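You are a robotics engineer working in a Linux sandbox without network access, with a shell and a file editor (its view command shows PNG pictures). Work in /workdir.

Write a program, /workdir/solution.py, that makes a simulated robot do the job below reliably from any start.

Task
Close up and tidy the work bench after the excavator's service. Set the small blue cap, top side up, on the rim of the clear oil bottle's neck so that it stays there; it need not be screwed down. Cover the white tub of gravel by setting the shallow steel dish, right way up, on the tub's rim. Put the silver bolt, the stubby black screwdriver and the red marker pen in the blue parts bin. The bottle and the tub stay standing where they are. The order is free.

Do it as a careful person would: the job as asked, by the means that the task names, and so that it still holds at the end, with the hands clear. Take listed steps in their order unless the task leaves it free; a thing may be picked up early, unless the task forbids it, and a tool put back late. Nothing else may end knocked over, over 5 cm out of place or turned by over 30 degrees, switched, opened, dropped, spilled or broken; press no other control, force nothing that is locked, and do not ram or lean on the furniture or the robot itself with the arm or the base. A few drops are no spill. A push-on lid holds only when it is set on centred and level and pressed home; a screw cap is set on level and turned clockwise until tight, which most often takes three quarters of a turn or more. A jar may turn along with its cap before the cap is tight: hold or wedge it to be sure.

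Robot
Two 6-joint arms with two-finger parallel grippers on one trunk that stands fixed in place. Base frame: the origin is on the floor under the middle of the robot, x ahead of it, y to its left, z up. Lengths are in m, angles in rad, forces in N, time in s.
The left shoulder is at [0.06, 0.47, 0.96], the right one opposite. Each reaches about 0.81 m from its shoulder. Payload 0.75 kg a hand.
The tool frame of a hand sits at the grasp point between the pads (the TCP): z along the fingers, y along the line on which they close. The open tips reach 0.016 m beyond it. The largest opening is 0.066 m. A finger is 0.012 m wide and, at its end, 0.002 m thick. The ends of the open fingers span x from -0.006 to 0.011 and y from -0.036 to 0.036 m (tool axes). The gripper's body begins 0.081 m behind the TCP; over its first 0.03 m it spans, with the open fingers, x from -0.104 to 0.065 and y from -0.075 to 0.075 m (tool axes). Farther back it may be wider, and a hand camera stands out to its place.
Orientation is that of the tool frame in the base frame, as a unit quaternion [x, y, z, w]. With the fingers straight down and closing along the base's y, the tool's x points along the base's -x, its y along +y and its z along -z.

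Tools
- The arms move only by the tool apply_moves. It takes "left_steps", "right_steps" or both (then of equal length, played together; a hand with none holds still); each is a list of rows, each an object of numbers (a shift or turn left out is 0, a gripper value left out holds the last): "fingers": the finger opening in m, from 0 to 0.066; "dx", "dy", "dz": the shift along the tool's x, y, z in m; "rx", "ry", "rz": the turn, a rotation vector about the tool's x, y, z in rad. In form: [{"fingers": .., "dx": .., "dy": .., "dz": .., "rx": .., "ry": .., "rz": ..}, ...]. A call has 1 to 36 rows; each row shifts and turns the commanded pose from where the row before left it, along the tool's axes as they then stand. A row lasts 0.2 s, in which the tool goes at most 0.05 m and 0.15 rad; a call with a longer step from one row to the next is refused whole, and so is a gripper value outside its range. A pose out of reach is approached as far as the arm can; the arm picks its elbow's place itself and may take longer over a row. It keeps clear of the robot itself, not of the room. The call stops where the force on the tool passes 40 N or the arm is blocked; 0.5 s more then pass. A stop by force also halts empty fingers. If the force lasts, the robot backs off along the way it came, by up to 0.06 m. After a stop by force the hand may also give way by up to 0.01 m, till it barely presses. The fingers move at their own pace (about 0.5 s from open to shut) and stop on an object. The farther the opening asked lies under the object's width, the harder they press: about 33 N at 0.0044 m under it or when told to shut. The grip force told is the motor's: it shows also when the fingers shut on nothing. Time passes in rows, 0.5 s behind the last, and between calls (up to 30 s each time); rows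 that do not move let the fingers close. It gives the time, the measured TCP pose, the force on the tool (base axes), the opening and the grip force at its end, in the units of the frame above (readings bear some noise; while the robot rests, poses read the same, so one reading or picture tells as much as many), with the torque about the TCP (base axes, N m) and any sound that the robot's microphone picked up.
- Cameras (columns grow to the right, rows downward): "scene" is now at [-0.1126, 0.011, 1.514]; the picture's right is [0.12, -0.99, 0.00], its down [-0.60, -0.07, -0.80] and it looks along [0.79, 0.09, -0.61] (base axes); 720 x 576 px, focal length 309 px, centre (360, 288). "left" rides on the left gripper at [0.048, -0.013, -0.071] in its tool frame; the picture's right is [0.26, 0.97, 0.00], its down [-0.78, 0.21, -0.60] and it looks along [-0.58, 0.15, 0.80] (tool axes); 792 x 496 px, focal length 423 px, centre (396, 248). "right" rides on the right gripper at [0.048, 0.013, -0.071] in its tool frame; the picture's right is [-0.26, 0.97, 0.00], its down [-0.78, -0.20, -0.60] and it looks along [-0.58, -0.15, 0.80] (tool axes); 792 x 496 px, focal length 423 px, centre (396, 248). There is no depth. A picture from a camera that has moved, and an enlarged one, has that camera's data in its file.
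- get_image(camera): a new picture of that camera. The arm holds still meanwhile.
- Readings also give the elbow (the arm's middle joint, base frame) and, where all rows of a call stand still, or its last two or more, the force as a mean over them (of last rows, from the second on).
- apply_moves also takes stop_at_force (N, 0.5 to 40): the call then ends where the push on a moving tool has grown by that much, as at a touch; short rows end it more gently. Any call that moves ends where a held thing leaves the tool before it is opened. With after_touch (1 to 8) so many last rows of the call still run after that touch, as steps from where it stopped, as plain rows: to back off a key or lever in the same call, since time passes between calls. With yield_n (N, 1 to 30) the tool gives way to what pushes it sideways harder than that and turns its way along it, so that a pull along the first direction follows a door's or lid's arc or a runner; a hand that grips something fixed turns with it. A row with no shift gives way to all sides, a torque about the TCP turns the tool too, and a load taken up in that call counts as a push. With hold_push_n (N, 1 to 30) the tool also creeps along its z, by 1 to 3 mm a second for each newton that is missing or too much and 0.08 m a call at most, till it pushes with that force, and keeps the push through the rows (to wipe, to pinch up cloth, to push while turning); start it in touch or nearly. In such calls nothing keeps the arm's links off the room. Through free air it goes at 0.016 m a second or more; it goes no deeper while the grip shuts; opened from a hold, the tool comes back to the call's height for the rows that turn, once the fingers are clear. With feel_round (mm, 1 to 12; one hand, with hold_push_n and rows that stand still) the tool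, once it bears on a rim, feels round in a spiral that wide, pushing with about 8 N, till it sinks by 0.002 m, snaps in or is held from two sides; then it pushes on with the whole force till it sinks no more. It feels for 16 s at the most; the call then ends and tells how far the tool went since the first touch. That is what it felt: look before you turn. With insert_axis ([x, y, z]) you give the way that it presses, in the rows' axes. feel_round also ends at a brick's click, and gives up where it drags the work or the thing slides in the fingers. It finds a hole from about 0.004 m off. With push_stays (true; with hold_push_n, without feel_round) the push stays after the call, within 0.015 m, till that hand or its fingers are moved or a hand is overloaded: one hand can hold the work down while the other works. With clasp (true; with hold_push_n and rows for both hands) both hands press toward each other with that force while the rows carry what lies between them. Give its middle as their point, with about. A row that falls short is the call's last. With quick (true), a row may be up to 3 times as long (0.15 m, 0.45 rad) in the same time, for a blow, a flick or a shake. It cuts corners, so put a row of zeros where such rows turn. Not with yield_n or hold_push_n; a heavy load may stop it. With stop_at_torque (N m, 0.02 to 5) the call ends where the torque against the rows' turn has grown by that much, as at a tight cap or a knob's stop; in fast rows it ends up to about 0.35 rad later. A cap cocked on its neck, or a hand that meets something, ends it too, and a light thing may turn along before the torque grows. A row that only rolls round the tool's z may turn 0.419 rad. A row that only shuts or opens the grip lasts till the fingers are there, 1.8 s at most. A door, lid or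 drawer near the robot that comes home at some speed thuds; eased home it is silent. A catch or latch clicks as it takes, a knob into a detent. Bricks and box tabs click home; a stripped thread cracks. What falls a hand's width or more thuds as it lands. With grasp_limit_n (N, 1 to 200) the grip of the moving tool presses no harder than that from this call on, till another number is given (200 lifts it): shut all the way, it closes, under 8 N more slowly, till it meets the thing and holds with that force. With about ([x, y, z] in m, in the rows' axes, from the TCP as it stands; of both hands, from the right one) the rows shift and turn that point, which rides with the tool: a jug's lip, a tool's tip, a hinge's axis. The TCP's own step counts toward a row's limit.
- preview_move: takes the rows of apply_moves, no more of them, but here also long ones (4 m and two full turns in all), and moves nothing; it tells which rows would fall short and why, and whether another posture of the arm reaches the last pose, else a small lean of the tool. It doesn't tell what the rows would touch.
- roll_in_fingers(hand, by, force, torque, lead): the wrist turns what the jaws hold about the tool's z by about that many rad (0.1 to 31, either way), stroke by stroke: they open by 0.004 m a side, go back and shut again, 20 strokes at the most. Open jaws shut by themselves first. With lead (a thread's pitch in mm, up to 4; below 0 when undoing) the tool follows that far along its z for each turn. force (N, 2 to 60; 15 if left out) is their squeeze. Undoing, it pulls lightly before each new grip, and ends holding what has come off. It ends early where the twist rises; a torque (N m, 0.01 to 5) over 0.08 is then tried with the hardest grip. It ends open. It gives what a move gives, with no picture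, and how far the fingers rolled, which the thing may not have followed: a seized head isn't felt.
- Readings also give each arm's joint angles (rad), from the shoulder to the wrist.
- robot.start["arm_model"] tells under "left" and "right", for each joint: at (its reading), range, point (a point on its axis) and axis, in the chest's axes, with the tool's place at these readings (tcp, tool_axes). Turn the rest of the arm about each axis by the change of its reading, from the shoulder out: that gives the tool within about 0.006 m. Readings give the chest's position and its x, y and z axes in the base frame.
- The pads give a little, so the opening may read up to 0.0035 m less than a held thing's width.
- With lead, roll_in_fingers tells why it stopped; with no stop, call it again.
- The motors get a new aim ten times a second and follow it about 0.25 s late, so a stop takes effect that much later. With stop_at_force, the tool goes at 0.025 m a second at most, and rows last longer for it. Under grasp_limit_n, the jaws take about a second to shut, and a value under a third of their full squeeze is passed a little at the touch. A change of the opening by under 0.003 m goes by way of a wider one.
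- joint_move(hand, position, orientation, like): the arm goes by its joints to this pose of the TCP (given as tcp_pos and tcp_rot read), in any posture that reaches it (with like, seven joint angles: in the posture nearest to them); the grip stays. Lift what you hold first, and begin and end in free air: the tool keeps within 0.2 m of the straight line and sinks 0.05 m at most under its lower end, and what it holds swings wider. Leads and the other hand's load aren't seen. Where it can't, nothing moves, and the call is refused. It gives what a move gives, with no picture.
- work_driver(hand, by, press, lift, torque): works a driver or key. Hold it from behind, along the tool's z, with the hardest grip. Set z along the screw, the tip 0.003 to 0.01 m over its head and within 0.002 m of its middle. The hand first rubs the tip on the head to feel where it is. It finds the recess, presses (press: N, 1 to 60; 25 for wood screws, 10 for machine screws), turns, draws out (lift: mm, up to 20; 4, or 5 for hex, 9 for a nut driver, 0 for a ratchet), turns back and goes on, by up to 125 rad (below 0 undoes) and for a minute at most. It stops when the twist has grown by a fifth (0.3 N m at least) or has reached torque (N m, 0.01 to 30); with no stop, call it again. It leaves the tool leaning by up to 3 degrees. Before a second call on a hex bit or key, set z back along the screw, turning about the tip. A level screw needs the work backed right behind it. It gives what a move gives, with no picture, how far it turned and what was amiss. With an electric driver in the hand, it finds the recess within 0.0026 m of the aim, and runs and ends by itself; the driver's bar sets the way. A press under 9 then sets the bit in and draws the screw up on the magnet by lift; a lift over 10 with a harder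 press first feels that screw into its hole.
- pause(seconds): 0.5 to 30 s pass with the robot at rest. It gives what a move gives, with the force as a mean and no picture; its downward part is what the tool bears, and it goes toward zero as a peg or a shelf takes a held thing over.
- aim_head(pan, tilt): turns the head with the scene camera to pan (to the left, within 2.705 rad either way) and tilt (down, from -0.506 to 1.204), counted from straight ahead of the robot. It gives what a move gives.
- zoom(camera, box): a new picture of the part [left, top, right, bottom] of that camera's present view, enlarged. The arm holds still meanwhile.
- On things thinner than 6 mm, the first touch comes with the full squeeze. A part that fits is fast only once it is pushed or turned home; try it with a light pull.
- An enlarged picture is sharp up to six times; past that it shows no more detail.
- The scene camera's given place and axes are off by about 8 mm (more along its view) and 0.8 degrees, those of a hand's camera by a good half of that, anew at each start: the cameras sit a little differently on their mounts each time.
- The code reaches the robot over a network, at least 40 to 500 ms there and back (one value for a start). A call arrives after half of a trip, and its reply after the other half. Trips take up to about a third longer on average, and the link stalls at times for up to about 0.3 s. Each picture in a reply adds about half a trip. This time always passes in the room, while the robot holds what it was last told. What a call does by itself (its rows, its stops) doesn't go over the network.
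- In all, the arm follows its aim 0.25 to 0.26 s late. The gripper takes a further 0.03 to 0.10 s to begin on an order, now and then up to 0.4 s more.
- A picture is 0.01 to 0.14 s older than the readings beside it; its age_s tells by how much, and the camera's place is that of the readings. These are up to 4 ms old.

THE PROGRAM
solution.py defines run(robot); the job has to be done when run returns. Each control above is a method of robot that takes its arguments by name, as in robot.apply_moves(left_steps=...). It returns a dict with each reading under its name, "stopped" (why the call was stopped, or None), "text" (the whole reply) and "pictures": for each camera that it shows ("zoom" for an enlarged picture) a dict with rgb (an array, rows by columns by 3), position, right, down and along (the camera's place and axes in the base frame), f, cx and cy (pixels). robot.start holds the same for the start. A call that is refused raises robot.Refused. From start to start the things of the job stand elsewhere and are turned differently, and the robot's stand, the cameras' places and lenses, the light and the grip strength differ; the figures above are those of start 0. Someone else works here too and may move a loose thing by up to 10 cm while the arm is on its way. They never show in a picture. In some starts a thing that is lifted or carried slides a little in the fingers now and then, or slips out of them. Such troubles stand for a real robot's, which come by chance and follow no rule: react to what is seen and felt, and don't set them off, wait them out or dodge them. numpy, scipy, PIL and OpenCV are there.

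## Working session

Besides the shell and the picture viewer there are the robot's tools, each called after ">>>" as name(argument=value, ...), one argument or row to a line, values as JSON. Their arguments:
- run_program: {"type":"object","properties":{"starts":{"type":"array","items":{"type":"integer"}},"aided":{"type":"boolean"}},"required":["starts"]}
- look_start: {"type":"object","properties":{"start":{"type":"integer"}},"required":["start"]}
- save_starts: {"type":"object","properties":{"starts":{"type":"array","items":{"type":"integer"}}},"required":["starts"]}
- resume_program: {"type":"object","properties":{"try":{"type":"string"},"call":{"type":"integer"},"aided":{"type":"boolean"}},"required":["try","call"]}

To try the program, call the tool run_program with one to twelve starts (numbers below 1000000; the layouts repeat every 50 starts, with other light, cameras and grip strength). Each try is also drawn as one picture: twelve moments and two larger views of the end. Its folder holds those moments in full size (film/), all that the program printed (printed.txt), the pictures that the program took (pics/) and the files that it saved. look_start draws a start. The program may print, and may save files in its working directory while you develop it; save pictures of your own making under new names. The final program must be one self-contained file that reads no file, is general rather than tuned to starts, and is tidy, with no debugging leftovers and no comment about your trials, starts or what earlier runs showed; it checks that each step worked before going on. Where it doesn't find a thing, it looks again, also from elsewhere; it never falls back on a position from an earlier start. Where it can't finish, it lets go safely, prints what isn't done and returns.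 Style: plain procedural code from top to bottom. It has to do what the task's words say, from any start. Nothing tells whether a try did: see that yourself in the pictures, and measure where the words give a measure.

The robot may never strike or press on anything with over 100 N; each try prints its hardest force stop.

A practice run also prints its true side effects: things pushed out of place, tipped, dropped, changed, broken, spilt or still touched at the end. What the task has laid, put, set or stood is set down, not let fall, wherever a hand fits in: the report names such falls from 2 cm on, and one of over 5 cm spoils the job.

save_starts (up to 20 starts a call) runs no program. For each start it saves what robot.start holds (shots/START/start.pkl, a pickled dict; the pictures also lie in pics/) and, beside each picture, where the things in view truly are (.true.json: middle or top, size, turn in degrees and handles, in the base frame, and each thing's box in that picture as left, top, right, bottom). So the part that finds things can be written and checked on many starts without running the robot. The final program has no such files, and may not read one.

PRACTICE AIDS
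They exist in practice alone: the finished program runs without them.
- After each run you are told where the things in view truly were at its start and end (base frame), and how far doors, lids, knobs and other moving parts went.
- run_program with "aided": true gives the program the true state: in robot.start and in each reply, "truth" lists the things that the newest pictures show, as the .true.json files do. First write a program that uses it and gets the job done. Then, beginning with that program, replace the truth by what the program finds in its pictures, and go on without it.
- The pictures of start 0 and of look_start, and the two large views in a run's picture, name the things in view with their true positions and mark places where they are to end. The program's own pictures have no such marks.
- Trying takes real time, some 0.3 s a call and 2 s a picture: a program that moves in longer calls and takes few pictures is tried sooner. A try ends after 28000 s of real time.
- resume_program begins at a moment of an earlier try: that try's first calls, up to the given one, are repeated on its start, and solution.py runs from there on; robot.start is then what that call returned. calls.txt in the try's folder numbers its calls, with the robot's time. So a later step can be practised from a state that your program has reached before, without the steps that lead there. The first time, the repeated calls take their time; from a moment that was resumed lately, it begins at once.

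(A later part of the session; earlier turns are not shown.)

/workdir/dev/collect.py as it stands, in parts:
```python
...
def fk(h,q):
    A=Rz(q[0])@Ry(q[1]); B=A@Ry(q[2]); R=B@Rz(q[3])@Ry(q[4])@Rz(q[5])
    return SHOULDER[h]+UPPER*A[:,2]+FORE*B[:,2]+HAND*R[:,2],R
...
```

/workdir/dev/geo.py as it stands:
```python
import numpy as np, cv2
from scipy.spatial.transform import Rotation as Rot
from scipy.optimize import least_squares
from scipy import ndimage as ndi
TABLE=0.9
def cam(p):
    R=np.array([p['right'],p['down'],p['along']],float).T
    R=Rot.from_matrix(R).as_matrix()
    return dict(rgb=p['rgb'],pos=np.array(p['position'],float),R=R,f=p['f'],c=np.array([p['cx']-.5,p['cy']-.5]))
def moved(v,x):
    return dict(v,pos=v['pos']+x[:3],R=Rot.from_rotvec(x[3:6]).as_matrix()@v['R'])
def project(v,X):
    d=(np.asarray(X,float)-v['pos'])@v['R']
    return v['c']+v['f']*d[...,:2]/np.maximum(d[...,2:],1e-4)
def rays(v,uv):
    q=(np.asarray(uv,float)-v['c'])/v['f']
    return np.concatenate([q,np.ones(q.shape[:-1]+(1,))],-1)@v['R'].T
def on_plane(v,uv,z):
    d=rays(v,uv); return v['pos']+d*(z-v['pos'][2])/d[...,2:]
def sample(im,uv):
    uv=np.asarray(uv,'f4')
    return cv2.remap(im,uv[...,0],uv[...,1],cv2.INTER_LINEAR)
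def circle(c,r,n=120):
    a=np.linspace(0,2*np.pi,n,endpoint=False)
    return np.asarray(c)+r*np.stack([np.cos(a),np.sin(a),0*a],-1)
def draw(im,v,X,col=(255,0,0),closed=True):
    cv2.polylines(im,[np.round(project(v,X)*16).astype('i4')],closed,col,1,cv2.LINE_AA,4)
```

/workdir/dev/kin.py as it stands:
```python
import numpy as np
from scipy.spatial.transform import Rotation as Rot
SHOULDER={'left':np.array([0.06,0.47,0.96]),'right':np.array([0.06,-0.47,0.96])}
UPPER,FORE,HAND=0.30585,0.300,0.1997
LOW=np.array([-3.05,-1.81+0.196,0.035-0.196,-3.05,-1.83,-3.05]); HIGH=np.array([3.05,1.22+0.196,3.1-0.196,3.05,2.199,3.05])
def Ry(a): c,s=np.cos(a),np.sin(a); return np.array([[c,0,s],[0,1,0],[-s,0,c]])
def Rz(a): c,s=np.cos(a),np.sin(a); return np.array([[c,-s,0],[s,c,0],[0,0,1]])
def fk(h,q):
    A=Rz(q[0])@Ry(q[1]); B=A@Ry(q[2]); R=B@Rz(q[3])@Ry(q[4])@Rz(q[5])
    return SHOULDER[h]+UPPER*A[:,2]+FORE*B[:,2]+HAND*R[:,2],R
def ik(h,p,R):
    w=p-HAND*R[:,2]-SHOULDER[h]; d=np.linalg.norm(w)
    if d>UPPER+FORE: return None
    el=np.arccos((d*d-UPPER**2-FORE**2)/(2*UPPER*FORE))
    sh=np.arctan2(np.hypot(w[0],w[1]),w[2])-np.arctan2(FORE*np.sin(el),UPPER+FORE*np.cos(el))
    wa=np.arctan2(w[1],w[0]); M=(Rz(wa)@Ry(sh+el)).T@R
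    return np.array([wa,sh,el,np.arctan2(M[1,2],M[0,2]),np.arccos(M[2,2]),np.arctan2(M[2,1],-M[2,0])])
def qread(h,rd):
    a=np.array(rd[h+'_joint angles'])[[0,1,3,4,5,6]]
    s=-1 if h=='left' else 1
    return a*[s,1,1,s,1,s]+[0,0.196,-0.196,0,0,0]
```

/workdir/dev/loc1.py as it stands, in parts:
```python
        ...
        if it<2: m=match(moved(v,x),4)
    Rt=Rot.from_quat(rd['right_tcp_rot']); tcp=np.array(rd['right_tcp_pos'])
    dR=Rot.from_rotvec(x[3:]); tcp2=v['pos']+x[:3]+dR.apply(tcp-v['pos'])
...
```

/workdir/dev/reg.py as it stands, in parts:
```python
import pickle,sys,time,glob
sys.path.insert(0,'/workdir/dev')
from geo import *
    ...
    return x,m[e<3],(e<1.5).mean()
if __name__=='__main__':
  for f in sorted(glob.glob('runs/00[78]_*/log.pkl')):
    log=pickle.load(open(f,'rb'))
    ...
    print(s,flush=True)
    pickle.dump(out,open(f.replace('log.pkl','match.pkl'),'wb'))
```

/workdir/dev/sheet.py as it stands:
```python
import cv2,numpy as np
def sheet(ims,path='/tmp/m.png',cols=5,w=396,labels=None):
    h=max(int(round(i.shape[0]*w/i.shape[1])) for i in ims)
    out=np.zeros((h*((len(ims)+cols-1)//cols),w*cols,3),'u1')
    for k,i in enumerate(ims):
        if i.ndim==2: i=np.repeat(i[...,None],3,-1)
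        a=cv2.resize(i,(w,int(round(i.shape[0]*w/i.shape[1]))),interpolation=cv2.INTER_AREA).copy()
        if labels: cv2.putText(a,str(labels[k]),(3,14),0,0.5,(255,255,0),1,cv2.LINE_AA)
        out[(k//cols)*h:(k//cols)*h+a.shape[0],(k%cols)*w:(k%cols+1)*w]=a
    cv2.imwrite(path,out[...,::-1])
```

View /tmp/m.png

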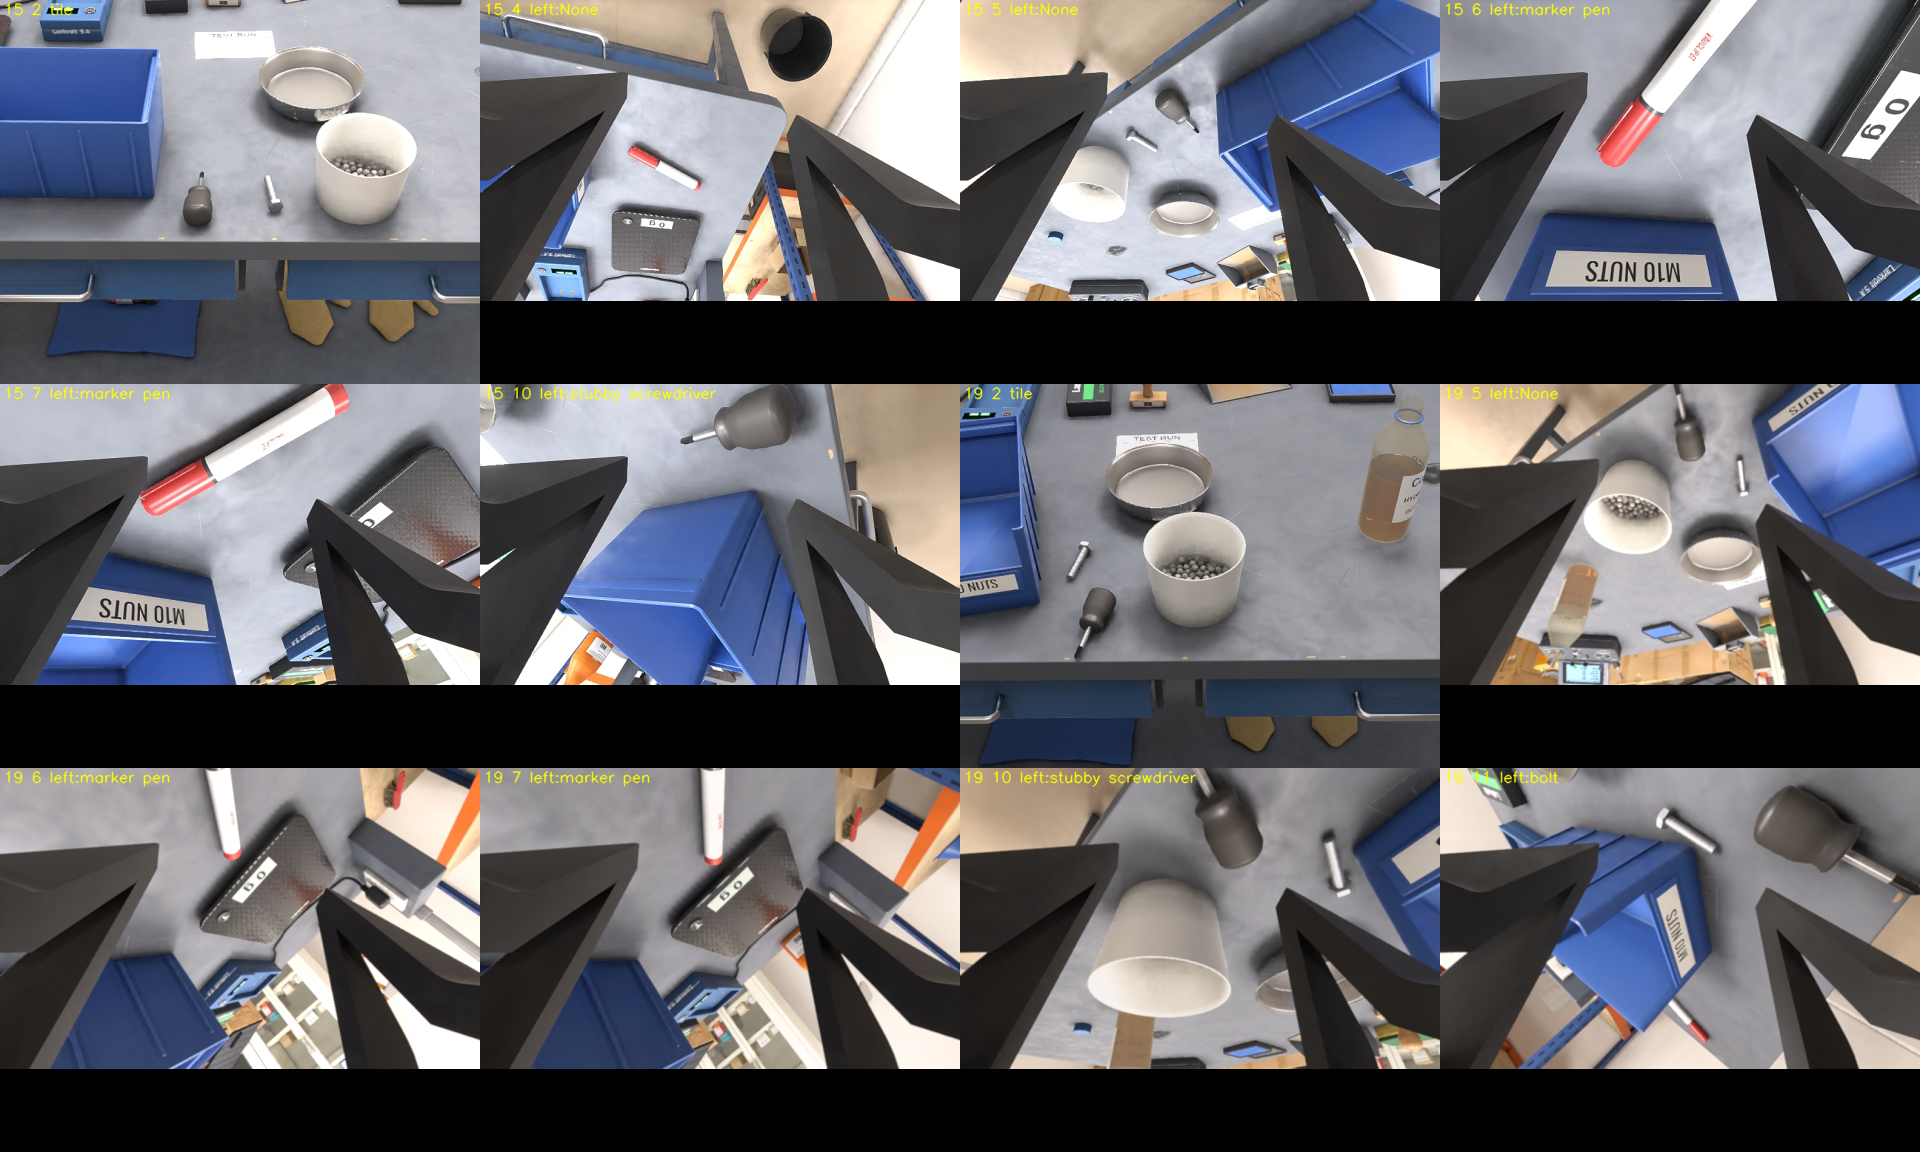

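```bash
cd /workdir; cat > dev/ba.py <<'EOF'
import pickle,sys,time,glob
sys.path.insert(0,'/workdir/dev')
from geo import *
from kin import *
np.set_printoptions(linewidth=200,suppress=True,precision=1)
def load(f):
    log=pickle.load(open(f,'rb')); mt=pickle.load(open(f.replace('log.pkl','match.pkl'),'rb'))
    sc=cam([l[1] for l in log if l[0]=='tile'][1]); obs=[]
    for i,(x,m,uvs) in mt.items():
        if len(m)<50: continue
        h=log[i][0].split(':')[0]; rd=log[i][2]; v=cam(log[i][1]); v['rgb']=None
        k=np.random.default_rng(0).permutation(len(m))[:120]
        obs.append(dict(h=h,v=v,x=x,uv=m[k,:2],uvs=uvs[k],q=qread(h,rd),lag=qread(h,rd)-rd['cmd'],tcp=np.array(rd[h+'_tcp_pos']),R=Rot.from_quat(rd[h+'_tcp_rot']).as_matrix(),i=i))
    sc['rgb']=None
    return sc,obs
def res1(sv,v,o):
    P=on_plane(sv,o['uvs'],TABLE)
    e=(on_plane(v,o['uv'],TABLE)-P)[:,:2]
    return (e/(0.0004+0.002*np.linalg.norm(P-v['pos'],axis=1,keepdims=True))).ravel()
def about(o,x):
    dR=Rot.from_rotvec(x[3:]).as_matrix(); v=o['v']
    return dict(v,pos=o['tcp']+x[:3]+dR@(v['pos']-o['tcp']),R=dR@v['R'])
if __name__=='__main__':
  out={}
  for f in sorted(glob.glob('runs/00[78]_*/log.pkl')):
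    sc,obs=load(f)
    def res(x):
        sv=moved(sc,x[:6]); r=[x[:3]/0.008,x[3:6]/0.014]
        for k,o in enumerate(obs):
            y=x[6+6*k:12+6*k]; r+=[res1(sv,about(o,y),o),y[:3]/0.02,y[3:]/0.15]
        return np.concatenate(r)
    x0=np.zeros(6+6*len(obs))
    for k,o in enumerate(obs):
        dR=Rot.from_rotvec(o['x'][3:]); x0[6+6*k:12+6*k]=np.r_[o['v']['pos']+o['x'][:3]+dR.apply(o['tcp']-o['v']['pos'])-o['tcp'],o['x'][3:]]
    s=least_squares(res,x0,loss='cauchy',x_scale=0.01,max_nfev=30); x=s.x
    print(f,'scene',x[:3]*1000,np.degrees(x[3:6]),'med res',np.median(np.abs(s.fun)))
    for k,o in enumerate(obs):
        y=x[6+6*k:12+6*k]; o['y']=y
        J=s.jac[:,6+6*k:12+6*k]; o['info']=J.T@J
        if f[-10:-8] in ('13','t9'): print('  ',o['h'][0],np.round(o['q'],1),'d',y[:3]*1000,'dtool',y[:3]@o['R']*1000,'rot',np.degrees(y[3:]),'tool',np.degrees(y[3:]@o['R']))
    out[f]=(x[:6],sc,obs)
  pickle.dump(out,open('dev/ba.pkl','wb'))
EOF
time python3 dev/ba.py
```

```text
runs/007_start13/log.pkl scene [  4.9  -0.1 -18.1] [ 0.   0.2 -0. ] med res 0.24670830027604507
   l [ 0.  -0.1  1.4 -0.   1.9  0. ] d [  1.4 -13.2  -9.2] dtool [ -1.4 -13.2   9.3] rot [-2.4 -1.2 -2.5] tool [ 2.4 -1.2  2.5]
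   l [-0.8  0.3  0.9 -0.   1.8  0. ] d [-1.5 -6.4 -7.6] dtool [-2.8 -5.4  8.1] rot [-2.2  0.6 -2.5] tool [ 2.2 -1.3  2.3]
   l [-0.6  0.5  0.9  0.2  1.5 -0.6] d [-3.9 -6.7 -8.1] dtool [ 6.8 -6.2  6.3] rot [-1.8  0.1 -2.3] tool [2.5 0.2 1.6]
   l [-0.4  0.6  0.7 -0.1  1.7  1.7] d [-2.6 -7.4 -6.4] dtool [-7.2  0.5  7.2] rot [-1.9 -1.  -2.2] tool [-1.7 -1.5  2. ]
   l [-0.9  0.9  0.4  0.2  1.7 -2.4] d [-3.8 -3.8 -6.5] dtool [4.3 4.7 5.5] rot [-2.1  0.3 -2.5] tool [-0.1  2.4  2.1]
   l [-0.9  0.4  1.4  0.1  1.2 -1.3] d [-1.6 -5.7 -4.2] dtool [ 3.9 -4.3  4.4] rot [-2.4  0.7 -1.5] tool [2.2 1.6 1.1]
   l [-0.6  0.8  0.4 -0.1  1.5  1. ] d [-3.3 -3.2 -4.8] dtool [-1.8 -4.6  4.4] rot [-1.6 -0.8 -2.1] tool [-0.2 -2.1  1.7]
   r [ 0.  -0.1  1.4  0.   1.9  0. ] d [ 2.6 13.5 -5.2] dtool [-2.6 13.5  5.2] rot [-1.4  1.   2.5] tool [ 1.4  1.  -2.5]
   r [ 0.8  0.3  0.9  0.   1.8 -0. ] d [ 1.1  3.5 -7.3] dtool [-2.3  1.5  7.6] rot [-2.1 -0.6  2.4] tool [ 1.5  1.2 -2.6]
   r [ 0.2  0.5  1.3 -0.   1.3  0.2] d [-1.4 12.1 -1.3] dtool [ 1.8 12.   1.3] rot [-1.7  0.8  3.2] tool [ 1.6  0.7 -3.3]
   r [ 0.2  0.5  1.3 -0.   1.4 -2. ] d [-3.   6.5 -1.6] dtool [-7.  -1.4  1.6] rot [-1.   0.9  3.3] tool [-1.3  0.3 -3.2]
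   r [0.6 0.7 0.3 0.1 1.8 0.1] d [-3.5  7.  -9.1] dtool [3.  7.2 9.1] rot [-2.5 -0.4  1.9] tool [ 1.5  1.1 -2.6]
   r [ 0.6  0.7  0.4 -0.   1.7 -0.3] d [-4.   4.8 -9.2] dtool [2.1 7.  8.4] rot [-2.4 -0.4  2.1] tool [ 1.   1.4 -2.8]
   r [ 0.9  0.3  1.2 -0.   1.4  0.6] d [ 2.3  4.2 -5. ] dtool [-2.3  3.   5.8] rot [-2.4 -0.8  2.8] tool [ 2.   0.1 -3.1]
   r [1.1 0.9 0.6 0.  1.3 0.4] d [ 0.3 -2.  -3.7] dtool [ 2.2 -2.1  2.9] rot [-2.5 -1.1  2.5] tool [ 1.7  1.2 -3.1]
   r [ 1.   0.9  0.5 -0.5  1.2  0.4] d [-2.   0.3 -7. ] dtool [5.2 3.1 4. ] rot [-3.3 -1.2  1.6] tool [ 1.5  0.4 -3.5]
runs/007_start2/log.pkl scene [  8.4   3.9 -11.7] [0.2 0.5 0.2] med res 0.24858835447129646
runs/007_start5/log.pkl scene [ 0.8 -4.4 -7.9] [ 0.2 -0.5 -0.7] med res 0.23238969250757935
runs/008_start15/log.pkl scene [  1.7  -1.3 -10.3] [-0.3  0.2  0.1] med res 0.2177580722663903
runs/008_start19/log.pkl scene [  1.8  -3.2 -11. ] [ 0.4 -0.1 -0.7] med res 0.25507400682152825
runs/008_start23/log.pkl scene [ 18.8  -0.1 -26.3] [0.4 1.1 0.1] med res 0.22448872025353073
runs/008_start3/log.pkl scene [  1.6   1.  -16.5] [ 0.3 -0.1  0.3] med res 0.2229094480422144
runs/008_start8/log.pkl scene [ 16.9   0.7 -21.8] [ 0.4 -0.1  0.1] med res 0.20632367793201228
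runs/008_start9/log.pkl scene [  9.4   3.  -13.7] [1.1 0.4 0.2] med res 0.22190878985216647
   l [-0.8  0.3  0.9 -0.   1.8  0. ] d [-2.  -6.5 -1.5] dtool [-3.3 -5.7  1.9] rot [ 1.6 -2.2 -1.1] tool [-2.6 -0.3  1.4]
   l [-0.2 -0.2  2.  -0.1  1.  -0.5] d [ -1.5 -11.2   0.6] dtool [ 5.6 -9.9  0.6] rot [ 2.8 -1.1 -2.8] tool [-1.5 -1.3  3.6]
   l [-0.5 -0.1  1.9  0.3  1.2 -1.2] d [  1.8 -13.3   3.6] dtool [  5.  -12.   -5.1] rot [ 2.3 -1.5 -2.9] tool [-0.1 -2.5  3.1]
   l [-0.7  0.6  0.6  0.1  1.6  0.5] d [-6.  -6.3 -0.9] dtool [-3.8 -7.9 -0.4] rot [ 2.1 -2.  -1.2] tool [-2.4  0.9  1.8]
   l [-0.7  0.8  0.4  0.1  1.8 -0. ] d [-6.3 -8.5 -1.6] dtool [  0.2 -10.7   0.9] rot [ 1.9 -2.  -0.9] tool [-2.5 -0.6  1.3]
   l [-1.1  0.6  1.   0.1  1.3  0.8] d [-2.7 -1.5  1.1] dtool [-2.4 -1.7 -1.3] rot [ 1.3 -2.7 -2.1] tool [-1.9  1.5  2.7]
   l [-1.2  1.   0.4  0.1  1.1 -1.3] d [-5.5 -2.2  3.5] dtool [ 4.7 -3.5 -3.6] rot [ 0.8 -3.2 -1.6] tool [ 0.2 -2.   3.1]
   l [-1.1  0.8  0.6  0.5  1.1 -0.6] d [-9.1 -6.2  1.5] dtool [ 2.3 -9.5 -5.2] rot [ 1.7 -2.9 -1.5] tool [-1.1 -1.9  2.9]
   r [-0.  -0.1  1.4  0.   1.9  0. ] d [ 3.   3.9 -7.9] dtool [-3.1  3.9  7.9] rot [-2.2 -0.6  0.5] tool [ 2.2 -0.6 -0.5]
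   r [ 0.8  0.3  0.9  0.   1.8 -0. ] d [ 4.6  5.5 -8.3] dtool [-6.   0.2  9.2] rot [-1.3 -2.   0.4] tool [ 2.3 -0.3 -0.7]
   r [-0.3  0.2  1.5  0.2  1.2  0.2] d [-1.   5.  -5.7] dtool [4.4 2.6 5.7] rot [-2.4  0.1  1.4] tool [ 1.8 -0.8 -1.9]
   r [0.  0.6 0.5 0.1 1.9 0.4] d [-2.1  4.5 -9.5] dtool [4.3 2.4 9.5] rot [-2.3 -0.7  0.2] tool [ 1.9 -1.4 -0.5]
   r [ 0.2  0.4  0.8 -0.2  1.7  0.6] d [-1.7  2.4 -5.4] dtool [4.1 1.7 4.2] rot [-2.2 -0.9  0.4] tool [ 1.5 -1.7 -0.9]
   r [ 0.5  0.1  1.5 -0.1  1.3  1.4] d [ 1.3  1.4 -5.2] dtool [1.2 0.4 5.4] rot [-2.1 -1.3  1.1] tool [ 0.1 -2.1 -1.7]
   r [0.7 0.2 1.5 0.  1.2 1.5] d [ 2.1  0.6 -6.4] dtool [-1.1  0.7  6.6] rot [-1.7 -1.6  1.5] tool [ 0.  -2.  -1.9]
   r [ 0.6  1.   0.4  0.2  1.5 -0.6] d [-2.5  8.2 -6.2] dtool [-3.8  5.9  7.9] rot [-2.  -2.1  0.1] tool [ 2.6  0.9 -1.1]
real	0m18.641s
user	0m23.199s
sys	0m5.229s
```

```bash
cd /workdir; cat > dev/anchor.py <<'EOF'
import pickle,sys,time,glob
sys.path.insert(0,'/workdir/dev')
from geo import *
from ba import *
from sheet import sheet
np.set_printoptions(linewidth=200,suppress=True,precision=1)
A=np.linspace(0,2*np.pi,120,endpoint=False)
def oval(x,z):
    r=x[2]+x[3]*np.cos(2*A)+x[4]*np.sin(2*A)
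    return np.stack([x[0]+r*np.cos(A),x[1]+r*np.sin(A),np.full_like(A,z)],-1)
def hough(v,c,r,z,S=0.03):
    res=r/30
    g=np.arange(-r-S,r+S,res); X,Y=np.meshgrid(c[0]+g,c[1]+g,indexing='ij')
    o=sample(v['rgb'],project(v,np.stack([X,Y,0*X+z],-1))).astype('f4')
    o=cv2.GaussianBlur(o,(0,0),0.7)
    gx=cv2.Sobel(o,-1,0,1); gy=cv2.Sobel(o,-1,1,0)
    a=(gx*gx-gy*gy).sum(-1); b=(2*gx*gy).sum(-1); n=np.hypot(a,b)+3*40**2
    k=np.arange(-33,34); I,J=np.meshgrid(k,k,indexing='ij'); w=np.exp(-(np.hypot(I,J)-30)**2/2); w/=w.sum(); t=np.arctan2(J,I)
    s=cv2.filter2D(a/n,-1,w*np.cos(2*t))+cv2.filter2D(b/n,-1,w*np.sin(2*t))
    i,j=np.unravel_index(s.argmax(),s.shape); return np.array([X[i,j],Y[i,j]]),s.max()
def fit(v,x,z,feat,sign,reaches,sig):
    x0=x.copy()
    for reach in reaches:
        P=oval(x,z); uv=project(v,P); t=np.roll(uv,-1,0)-np.roll(uv,1,0); n=np.stack([t[:,1],-t[:,0]],-1); n/=np.linalg.norm(n,axis=1,keepdims=True)
        n*=np.sign(((uv-uv.mean(0))*n).sum())
        s=np.arange(-reach,reach+.01,0.25); pr=sample(feat,uv[:,None]+s[None,:,None]*n[:,None])
        g=ndi.gaussian_filter1d(pr,2.5,axis=1,order=1,mode='nearest'); g=np.abs(g) if sign==0 else g*sign
        k=g.argmax(1); tgt=uv+s[k,None]*n; w=np.minimum(g.max(1)/np.percentile(g.max(1),60),1).clip(0)
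        r=least_squares(lambda x:np.r_[w*((project(v,oval(x,z))-tgt)*n).sum(1)/0.4,(x-x0)/sig],x,loss='cauchy',x_scale=0.001); x=r.x
    return x,np.mean(np.abs(r.fun[:120])<1.5)
if __name__=='__main__':
  B=pickle.load(open('dev/ba.pkl','rb')); ims=[]; out={}
  for f in B:
    xs,sc,obs=B[f]; log=pickle.load(open(f,'rb')); T=log[0][3]
    tiles=[moved(cam(l[1]),xs) for l in log if l[0]=='tile']; pts=[]; s=f[5:-8]
    for n,r,z,sg in (('lid',0.0165,0.916,0),('tub of model gravel',0.057,0.985,-1),('steel parts dish',0.074,0.942,0),('bottle of hydraulic oil',0.018,1.07,-1)):
        c=np.array(T[n]['centre']); c[2]=z
        v=min(tiles,key=lambda t:np.abs(project(t,c)-[360,288]).max())
        c2,sc_=hough(v,c,r,z)
        rgb=v['rgb'].astype('f4'); feat=rgb[...,2]-rgb[...,0] if n[0]=='b' else rgb.mean(-1)
        x,q=fit(v,np.r_[c2,r,0,0],z,feat,sg,(4,2,2),np.array([1,1,1,.01,.01]) if r>0.03 else np.array([1,1,1,1e-5,1e-5]))
        s+=f'\n  {n[:4]} {sc_:.2f} {q:.2f} d {(x[:2]-c[:2])*1000} r {x[2]*1000:.2f} oval {np.hypot(x[3],x[4])*1000:.2f} at {(np.degrees(np.arctan2(x[4],x[3])/2)-T[n]["yaw"]+90)%180-90:.0f}'
        im=v['rgb'].copy(); draw(im,v,oval(x,z)); u=project(v,c).astype(int); R_=int(r*v['f']/0.6)+8
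        ims.append(cv2.getRectSubPix(im,(2*R_,2*R_),tuple(map(float,project(v,np.r_[x[:2],z])))))
    print(s)
  sheet(ims,cols=8,w=240)
EOF
python3 dev/anchor.py
```

```text
007_start13
  lid 0.76 0.97 d [-1.1 10.7] r 16.18 oval 0.00 at 5
  tub  0.72 1.00 d [0.2 3.7] r 56.38 oval 0.02 at 28
  stee 0.61 0.92 d [-5.9 -1.1] r 72.50 oval 0.16 at -44
  bott 0.39 0.93 d [-6.   5.4] r 16.62 oval 0.01 at 23
007_start2
  lid 0.66 0.97 d [-4.   6.7] r 16.29 oval 0.00 at 47
  tub  0.81 1.00 d [-6.1  3.2] r 57.50 oval 0.13 at 53
  stee 0.62 0.96 d [-8.7  1.6] r 73.89 oval 0.14 at -42
  bott 0.44 1.00 d [-3.1  4. ] r 17.03 oval 0.44 at 37
007_start5
  lid 0.19 0.77 d [-14.7  26.1] r 17.94 oval 0.00 at 87
  tub  0.79 1.00 d [-3.2  0.7] r 57.06 oval 0.17 at 40
  stee 0.63 0.94 d [-4.4 -2.8] r 73.17 oval 0.22 at -74
  bott 0.40 1.00 d [0.8 4.4] r 16.97 oval 0.49 at -19
008_start15
  lid 0.37 0.85 d [-6.7  4.8] r 16.19 oval 0.00 at 52
  tub  0.71 0.97 d [-6.2 -1.7] r 57.06 oval 0.08 at 37
  stee 0.51 0.84 d [-10.8  -2. ] r 72.94 oval 0.33 at 59
  bott 0.46 1.00 d [-5.8  3.2] r 17.02 oval 0.60 at 34
008_start19
  lid 0.76 0.97 d [-7.9  4.5] r 16.38 oval 0.00 at 30
  tub  0.75 1.00 d [-4.1 -0.5] r 57.24 oval 0.08 at 60
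  stee 0.61 0.96 d [-7.  -3.2] r 73.55 oval 0.18 at -76
  bott 0.45 1.00 d [-8.1  2.5] r 16.78 oval 0.01 at -8
008_start23
  lid 0.71 0.97 d [-5.7  6.8] r 16.06 oval 0.00 at 35
  tub  0.80 1.00 d [-7.8 -1. ] r 56.40 oval 0.17 at -38
  stee 0.58 0.95 d [-8.5 -7.2] r 72.37 oval 0.25 at 57
  bott 0.36 1.00 d [-10.7   5. ] r 16.48 oval 0.01 at 3
008_start3
  lid 0.76 0.98 d [-3.5 13.7] r 16.13 oval 0.00 at 70
  tub  0.76 1.00 d [-7.8  7.4] r 56.67 oval 0.05 at 27
  stee 0.61 0.94 d [-8.7  3.5] r 72.72 oval 0.18 at -44
  bott 0.40 1.00 d [-8.9 13. ] r 16.63 oval 0.01 at -59
008_start8
  lid 0.77 0.97 d [-3.1  3.9] r 16.07 oval 0.00 at 12
  tub  0.77 1.00 d [-6.2 -5. ] r 56.30 oval 0.12 at -87
  stee 0.67 0.94 d [ -6.3 -10.3] r 72.32 oval 0.14 at 67
  bott 0.38 0.99 d [-5.6  0.2] r 16.70 oval 0.49 at -78
008_start9
  lid 0.78 0.97 d [-4.2 10.7] r 16.22 oval 0.00 at 68
  tub  0.76 1.00 d [-4.3  6.3] r 56.79 oval 0.10 at 64
  stee 0.57 0.57 d [-58.3  10.8] r 74.12 oval 2.82 at 66
  bott 0.42 0.97 d [-7.8 10. ] r 16.63 oval 0.01 at 44
```

View /tmp/m.png

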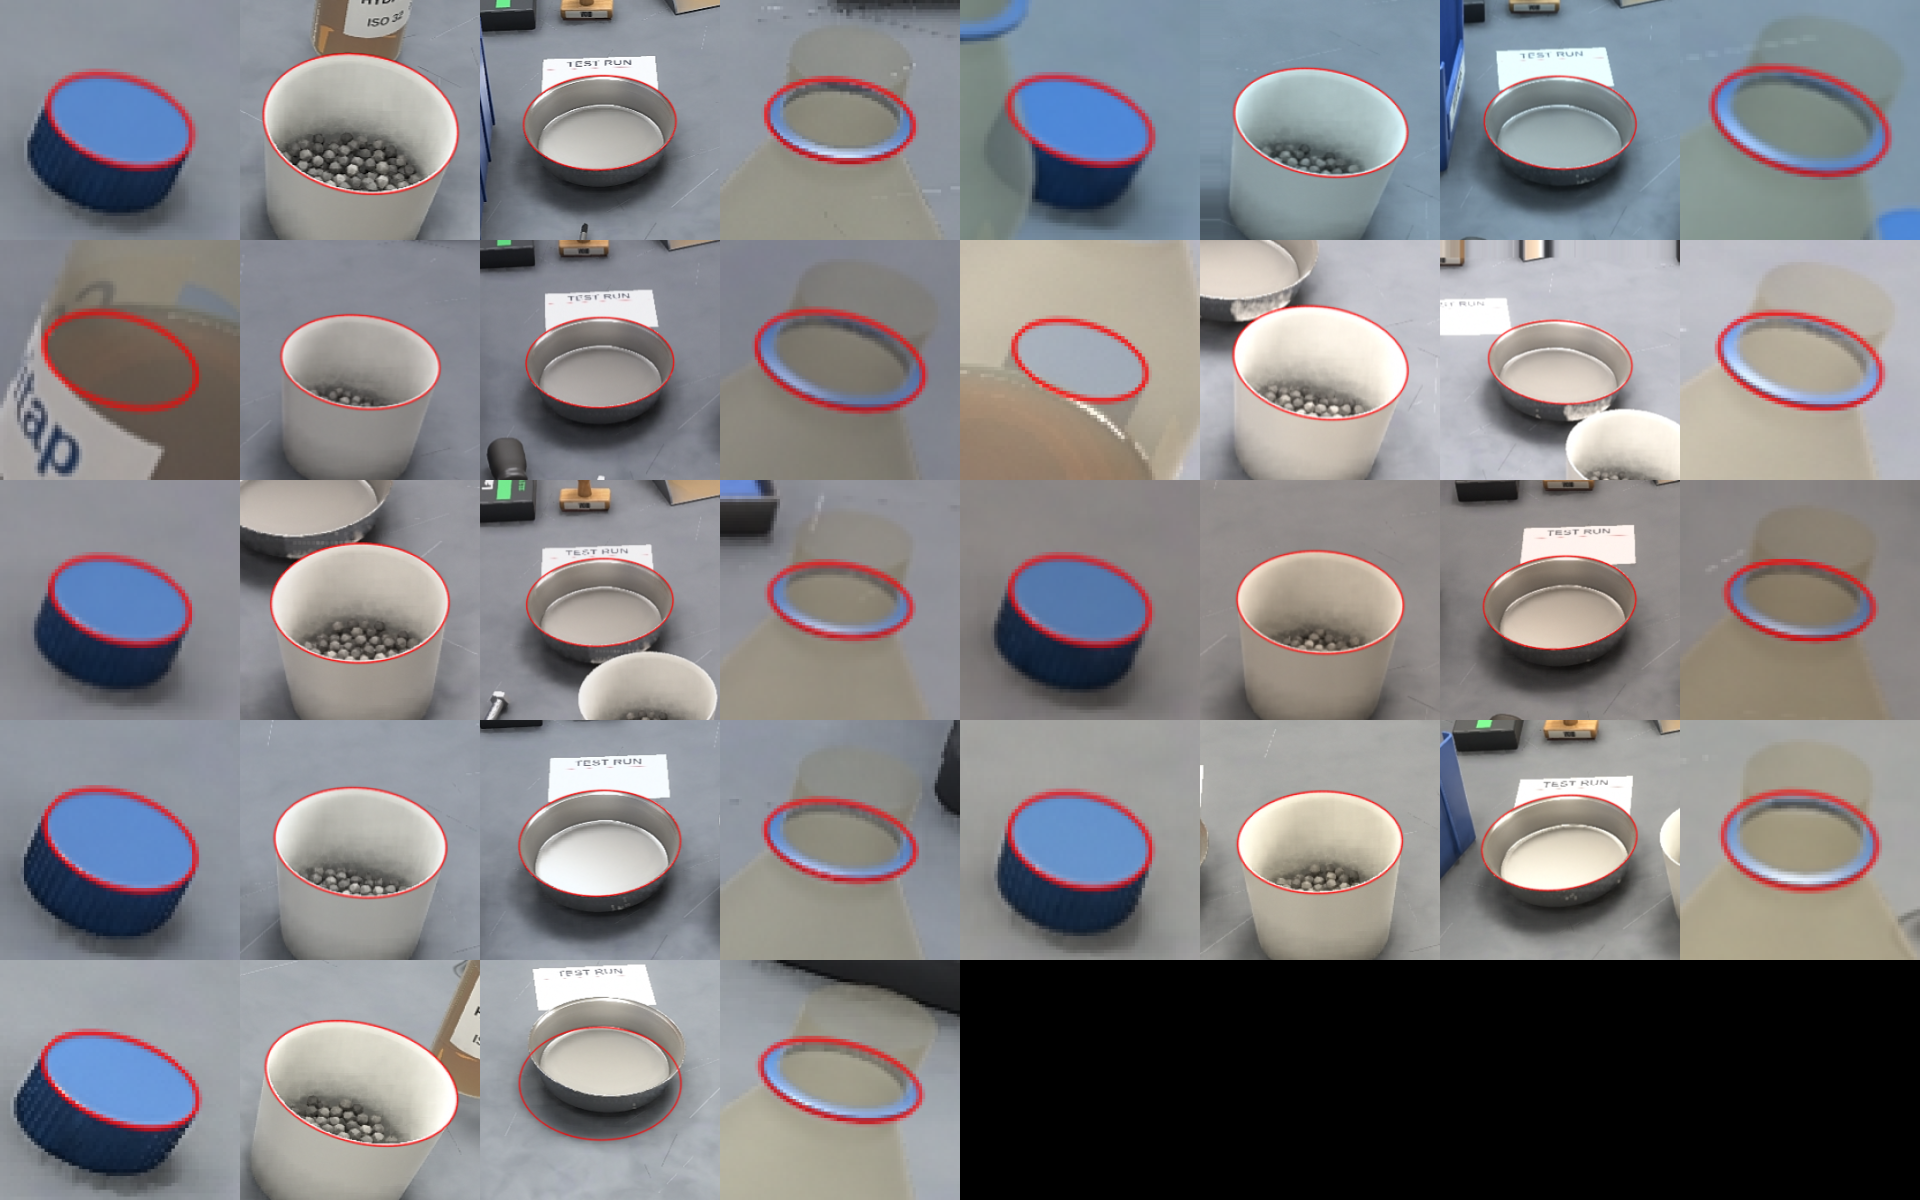

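```bash
cd /workdir; cat > dev/anchor2.py <<'EOF'
import pickle,sys,time,glob
sys.path.insert(0,'/workdir/dev')
from anchor import *
B=pickle.load(open('dev/ba.pkl','rb')); D={}
OB=(('lid',0.0163,0.916,0),('tub of model gravel',0.057,0.985,-1),('steel parts dish',0.073,0.942,0),('bottle of hydraulic oil',0.0168,1.07,-1))
for f in B:
    xs,sc,obs=B[f]; log=pickle.load(open(f,'rb')); T=log[0][3]
    tiles=[moved(cam(l[1]),xs) for l in log if l[0]=='tile']; d=[]
    for k,(n,r,z,sg) in enumerate(OB):
        c=np.array(T[n]['centre']); c[2]=z
        v=min(tiles,key=lambda t:np.abs(project(t,c)-[360,288]).max())
        c2,sc_=hough(v,c,r,z,0.015)
        rgb=v['rgb'].astype('f4'); feat=rgb[...,2]-rgb[...,0] if n[0]=='b' else rgb.mean(-1)
        x,q=fit(v,np.r_[c2,r,0,0],z,feat,sg,(4,2,2),np.array([1,1,1,1e-6,1e-6]))
        if sc_>0.3 and np.linalg.norm(x[:2]-c[:2])<0.02: d.append((k,c,project(tiles[1],oval(x,z)[::10])))
    D[f]=(moved(sc,xs),d)
F=list(D)
def res(x,rep=False):
    r=[]
    for i,f in enumerate(F):
        sv,d=D[f]; y=x[5+4*i:9+4*i]; v=moved(sv,np.r_[y[:3],0,0,y[3]])
        for k,c,uv in d:
            P=on_plane(v,uv,x[4] if k==3 else c[2])[:,:2]; m=P.mean(0); rad=np.linalg.norm(P-m,axis=1).mean()
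            r+=[*((m-c[:2])/0.0004),(rad-x[k])/0.0001]
    return np.array(r)
s=least_squares(res,np.r_[.0165,.058,.074,.017,1.07,np.zeros(4*len(F))],loss='soft_l1',x_scale=0.001)
np.set_printoptions(precision=2)
print(s.x[:5]*1000,s.fun.reshape(-1,3).std(0)*[.4,.4,.1])
out={}
for i,f in enumerate(F):
    y=s.x[5+4*i:9+4*i]; sv=moved(D[f][0],np.r_[y[:3],0,0,y[3]]); sc=B[f][1]
    xs=np.r_[sv['pos']-sc['pos'],Rot.from_matrix(sv['R']@sc['R'].T).as_rotvec()]
    print(f[5:-8],xs[:3]*1000,np.degrees(xs[3:]))
    obs=B[f][2]
    for o in obs:
        r=least_squares(lambda y:np.r_[res1(sv,about(o,y),o),y[:3]/0.03,y[3:]/0.2],o['y'],loss='cauchy',x_scale=0.01)
        o['y']=r.x; o['info']=r.jac.T@r.jac
    out[f]=(xs,sc,obs)
pickle.dump(out,open('dev/ba2.pkl','wb'))
EOF
python3 dev/anchor2.py
cat > dev/errmodel.py <<'EOF'
import pickle,sys
sys.path.insert(0,'/workdir/dev')
from ba import *
np.set_printoptions(precision=1)
B=pickle.load(open('dev/ba2.pkl','rb'))
def grav(q):
    a1,a2=q[1],q[1]+q[2]; p,R=fk('left',np.r_[0,q[1:]]); w=R[0,2]
    return np.array([0,np.sin(a1)+0.75*np.sin(a2)+0.2*w,0.75*np.sin(a2)+0.2*w,0,w,0])
def pred(x,o):
    q=o['q']; p0,R0=fk(o['h'],q)
    p,R=fk(o['h'],q+x[:6]+x[18:24]*grav(q)+x[24:30]*np.tanh((o['lag']-np.array([0,.018,.006,0,.003,0]))/np.array([.002,.01,.005,.002,.003,.002])))
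    p=p+x[6:9]+R@x[9:12]; R=Rot.from_rotvec(x[15:18]).as_matrix()@R@Rot.from_rotvec(x[12:15]).as_matrix()
    return np.r_[p-p0,Rot.from_matrix(R@R0.T).as_rotvec()]
base=np.r_[[.02]*6,[.01]*3,[.006]*3,[.02]*3,[.01]*3,[.02]*6,[.005]*6]
def sel(*off):
    s=base.copy()
    for a,b in off: s[a:b]=1e-7
    return s
for name,sig in (('all',sel()),('no backlash',sel((24,30))),('no flex',sel((18,24))),('no flex,backlash',sel((18,30))),('joints+tool+shift',sel((15,30))),('joints+tool',sel((6,9),(15,30))),('joints+tool+flex',sel((6,9),(15,18),(24,30))),('no joints',sel((0,6),(18,30)))):
    E=[];X=[]
    for f,(xs,sc,obs) in B.items():
        for h in ('left','right'):
            O=[o for o in obs if o['h']==h]
            for o in O:
                o['L']=np.linalg.cholesky(np.linalg.inv(np.linalg.inv(o['info'])+np.diag([.0005]*3+[.002]*3)**2)).T
                o['J']=np.stack([(pred(e*1e-4,o))/1e-4 for e in np.eye(30)],1) if 'J' not in o else o['J']
            def solve(O): return np.linalg.lstsq(np.vstack([o['L']@o['J'] for o in O]+[np.diag(1/sig)]),np.r_[np.concatenate([o['L']@o['y'] for o in O]),np.zeros(30)],rcond=None)[0]
            X.append(solve(O))
            for o in O:
                if len(O)>5 and len(o['uv'])>=100: E.append(o['y']-o['J']@solve([a for a in O if a is not o]))
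    E=np.array(E); print('%-20s'%name,'LOO rms mm',np.sqrt((E[:,:3]**2).mean(0))*1000,'med',np.median(np.abs(E[:,:3]),0)*1000,'deg x10',np.degrees(np.sqrt((E[:,3:]**2).mean(0)))*10)
    if name in('all','joints+tool+flex'): X=np.array(X)*1000; print('   mean',X.mean(0)); print('   std',X.std(0))
EOF
python3 dev/errmodel.py
```

```text
[  16.56   58.25   74.68   17.09 1071.77] [0.29 0.12 0.06]
007_start13 [-9.96  1.41 -2.18] [ 0.01  0.22 -0.16]
007_start2 [ 7.72  7.73 -4.64] [ 0.17  0.53 -0.22]
007_start5 [-9.66  1.82  3.04] [ 0.22 -0.51 -1.  ]
008_start15 [-5.1   6.22  2.04] [-0.27  0.17 -0.12]
008_start19 [-3.4  -7.23 -2.29] [ 0.41 -0.08 -0.25]
008_start23 [ 4.65  2.81 -9.28] [0.36 1.08 0.15]
008_start3 [-6.32 -0.04 -2.67] [ 0.31 -0.05 -0.07]
008_start8 [ 0.91  2.99 -4.25] [ 0.38 -0.13  0.25]
008_start9 [ 0.38  4.31 -1.  ] [1.12 0.41 0.22]
all                  LOO rms mm [0.9 0.9 0.8] med [0.4 0.4 0.5] deg x10 [1.1 1.3 1.1]
   mean [-2.3 -0.5 -3.2  3.9 -0.6 -3.2 -0.4  0.7  0.1  0.5  1.2 -0.5  0.7 -1.  -3.2 -0.1 -0.3 -0.1 -0.   0.5  0.3 -0.  -1.6 -0.  -0.3 -0.  -0.3  0.2 -0.1  0.1]
   std [10.2  4.7  4.6 28.5 26.5 15.3  6.   3.   2.4  3.3  3.2  3.6  5.6  4.  15.3  3.2  4.7  2.3  0.   2.5  3.7  0.   3.5  0.   1.   1.2  0.7  0.5  0.6  0.3]
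no backlash          LOO rms mm [0.8 0.8 0.8] med [0.4 0.4 0.3] deg x10 [1.  1.1 1.1]
no flex              LOO rms mm [0.9 0.9 0.8] med [0.4 0.4 0.5] deg x10 [1.  1.  1.1]
no flex,backlash     LOO rms mm [0.8 0.8 0.8] med [0.3 0.3 0.4] deg x10 [0.9 1.  1. ]
joints+tool+shift    LOO rms mm [0.8 0.7 0.7] med [0.4 0.3 0.4] deg x10 [1.3 1.1 1.1]
joints+tool          LOO rms mm [1.6 2.  1.5] med [1.  1.1 0.6] deg x10 [1.7 1.8 1.2]
joints+tool+flex     LOO rms mm [1.6 2.  1.3] med [1.1 1.2 0.6] deg x10 [1.8 1.9 1.3]
   mean [-2.1 -1.1 -1.2  4.3 -1.7 -3.3 -0.   0.  -0.   1.   1.2 -0.6  0.7 -1.7 -3.3 -0.  -0.  -0.   0.  -0.1  0.4  0.   0.9 -0.  -0.   0.  -0.   0.   0.   0. ]
   std [15.9 25.9 21.8 31.  36.5 17.7  0.   0.   0.   3.   3.6  3.6  6.5  4.1 17.7  0.   0.   0.   0.   7.2 10.1  0.   8.4  0.   0.   0.   0.   0.   0.   0. ]
no joints            LOO rms mm [1.8 2.2 1.3] med [1.  1.2 0.9] deg x10 [5.1 6.1 5.1]
```

```bash
cd /workdir
cat > dev/tips0.py <<'EOF'
import pickle,sys
sys.path.insert(0,'/workdir/dev')
from geo import *
from sheet import sheet
log=pickle.load(open('runs/007_start5/log.pkl','rb')); ims=[]
for h in ('left','right'):
    L=[l for l in log if l[0].startswith(h) and 'gap' not in l[0]]
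    m=np.max([l[1]['rgb'].mean(-1) for l in L[:4]],0); m=np.repeat((255*(m/255)**0.6).astype('u1')[...,None],3,-1)
    v=cam(L[0][1]); rd=L[0][2]; R=Rot.from_quat(rd[h+'_tcp_rot']).as_matrix(); p=np.array(rd[h+'_tcp_pos'])
    print(h,(v['pos']-p)@R,(R.T@v['R']).T.round(4))
    for s in (1,-1):
        draw(m,v,p+np.array([[-.029,s*.036,-.05],[-.003,s*.033,.016],[.008,s*.033,.016],[.033,s*.036,-.05]])@R.T,closed=False)
    ims.append(m)
sheet(ims,cols=2,w=792)
for h in ('left','right'):
    P=[];Q=[]
    for l in log:
        if l[0].startswith(h):
            v=cam(l[1]); rd=l[2]; R=Rot.from_quat(rd[h+'_tcp_rot']).as_matrix(); p=np.array(rd[h+'_tcp_pos']); P.append((v['pos']-p)@R); Q.append(Rot.from_matrix(R.T@v['R']).as_rotvec())
    print(np.mean(P,0),np.std(P,0),np.mean(Q,0),np.std(Q,0))
EOF
python3 dev/tips0.py
```

```text
left [ 0.04750036 -0.01316215 -0.07154896] [[ 2.560e-01  9.667e-01 -5.000e-04]
 [-7.768e-01  2.054e-01 -5.953e-01]
 [-5.754e-01  1.528e-01  8.035e-01]]
right [ 0.04705645  0.0124546  -0.07040826] [[-2.549e-01  9.670e-01  3.000e-04]
 [-7.766e-01 -2.045e-01 -5.958e-01]
 [-5.761e-01 -1.521e-01  8.031e-01]]
[ 0.04763968 -0.01296716 -0.07129956] [0.0002815  0.00050514 0.00017678] [-0.54371995 -0.41801043  1.26418135] [0.00122023 0.00076151 0.00058325]
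[ 0.04749178  0.01230817 -0.07039473] [0.00053148 0.00051058 0.00021225] [-0.4482356  -0.58193749  1.75923874] [0.00103965 0.00103904 0.00094253]
```

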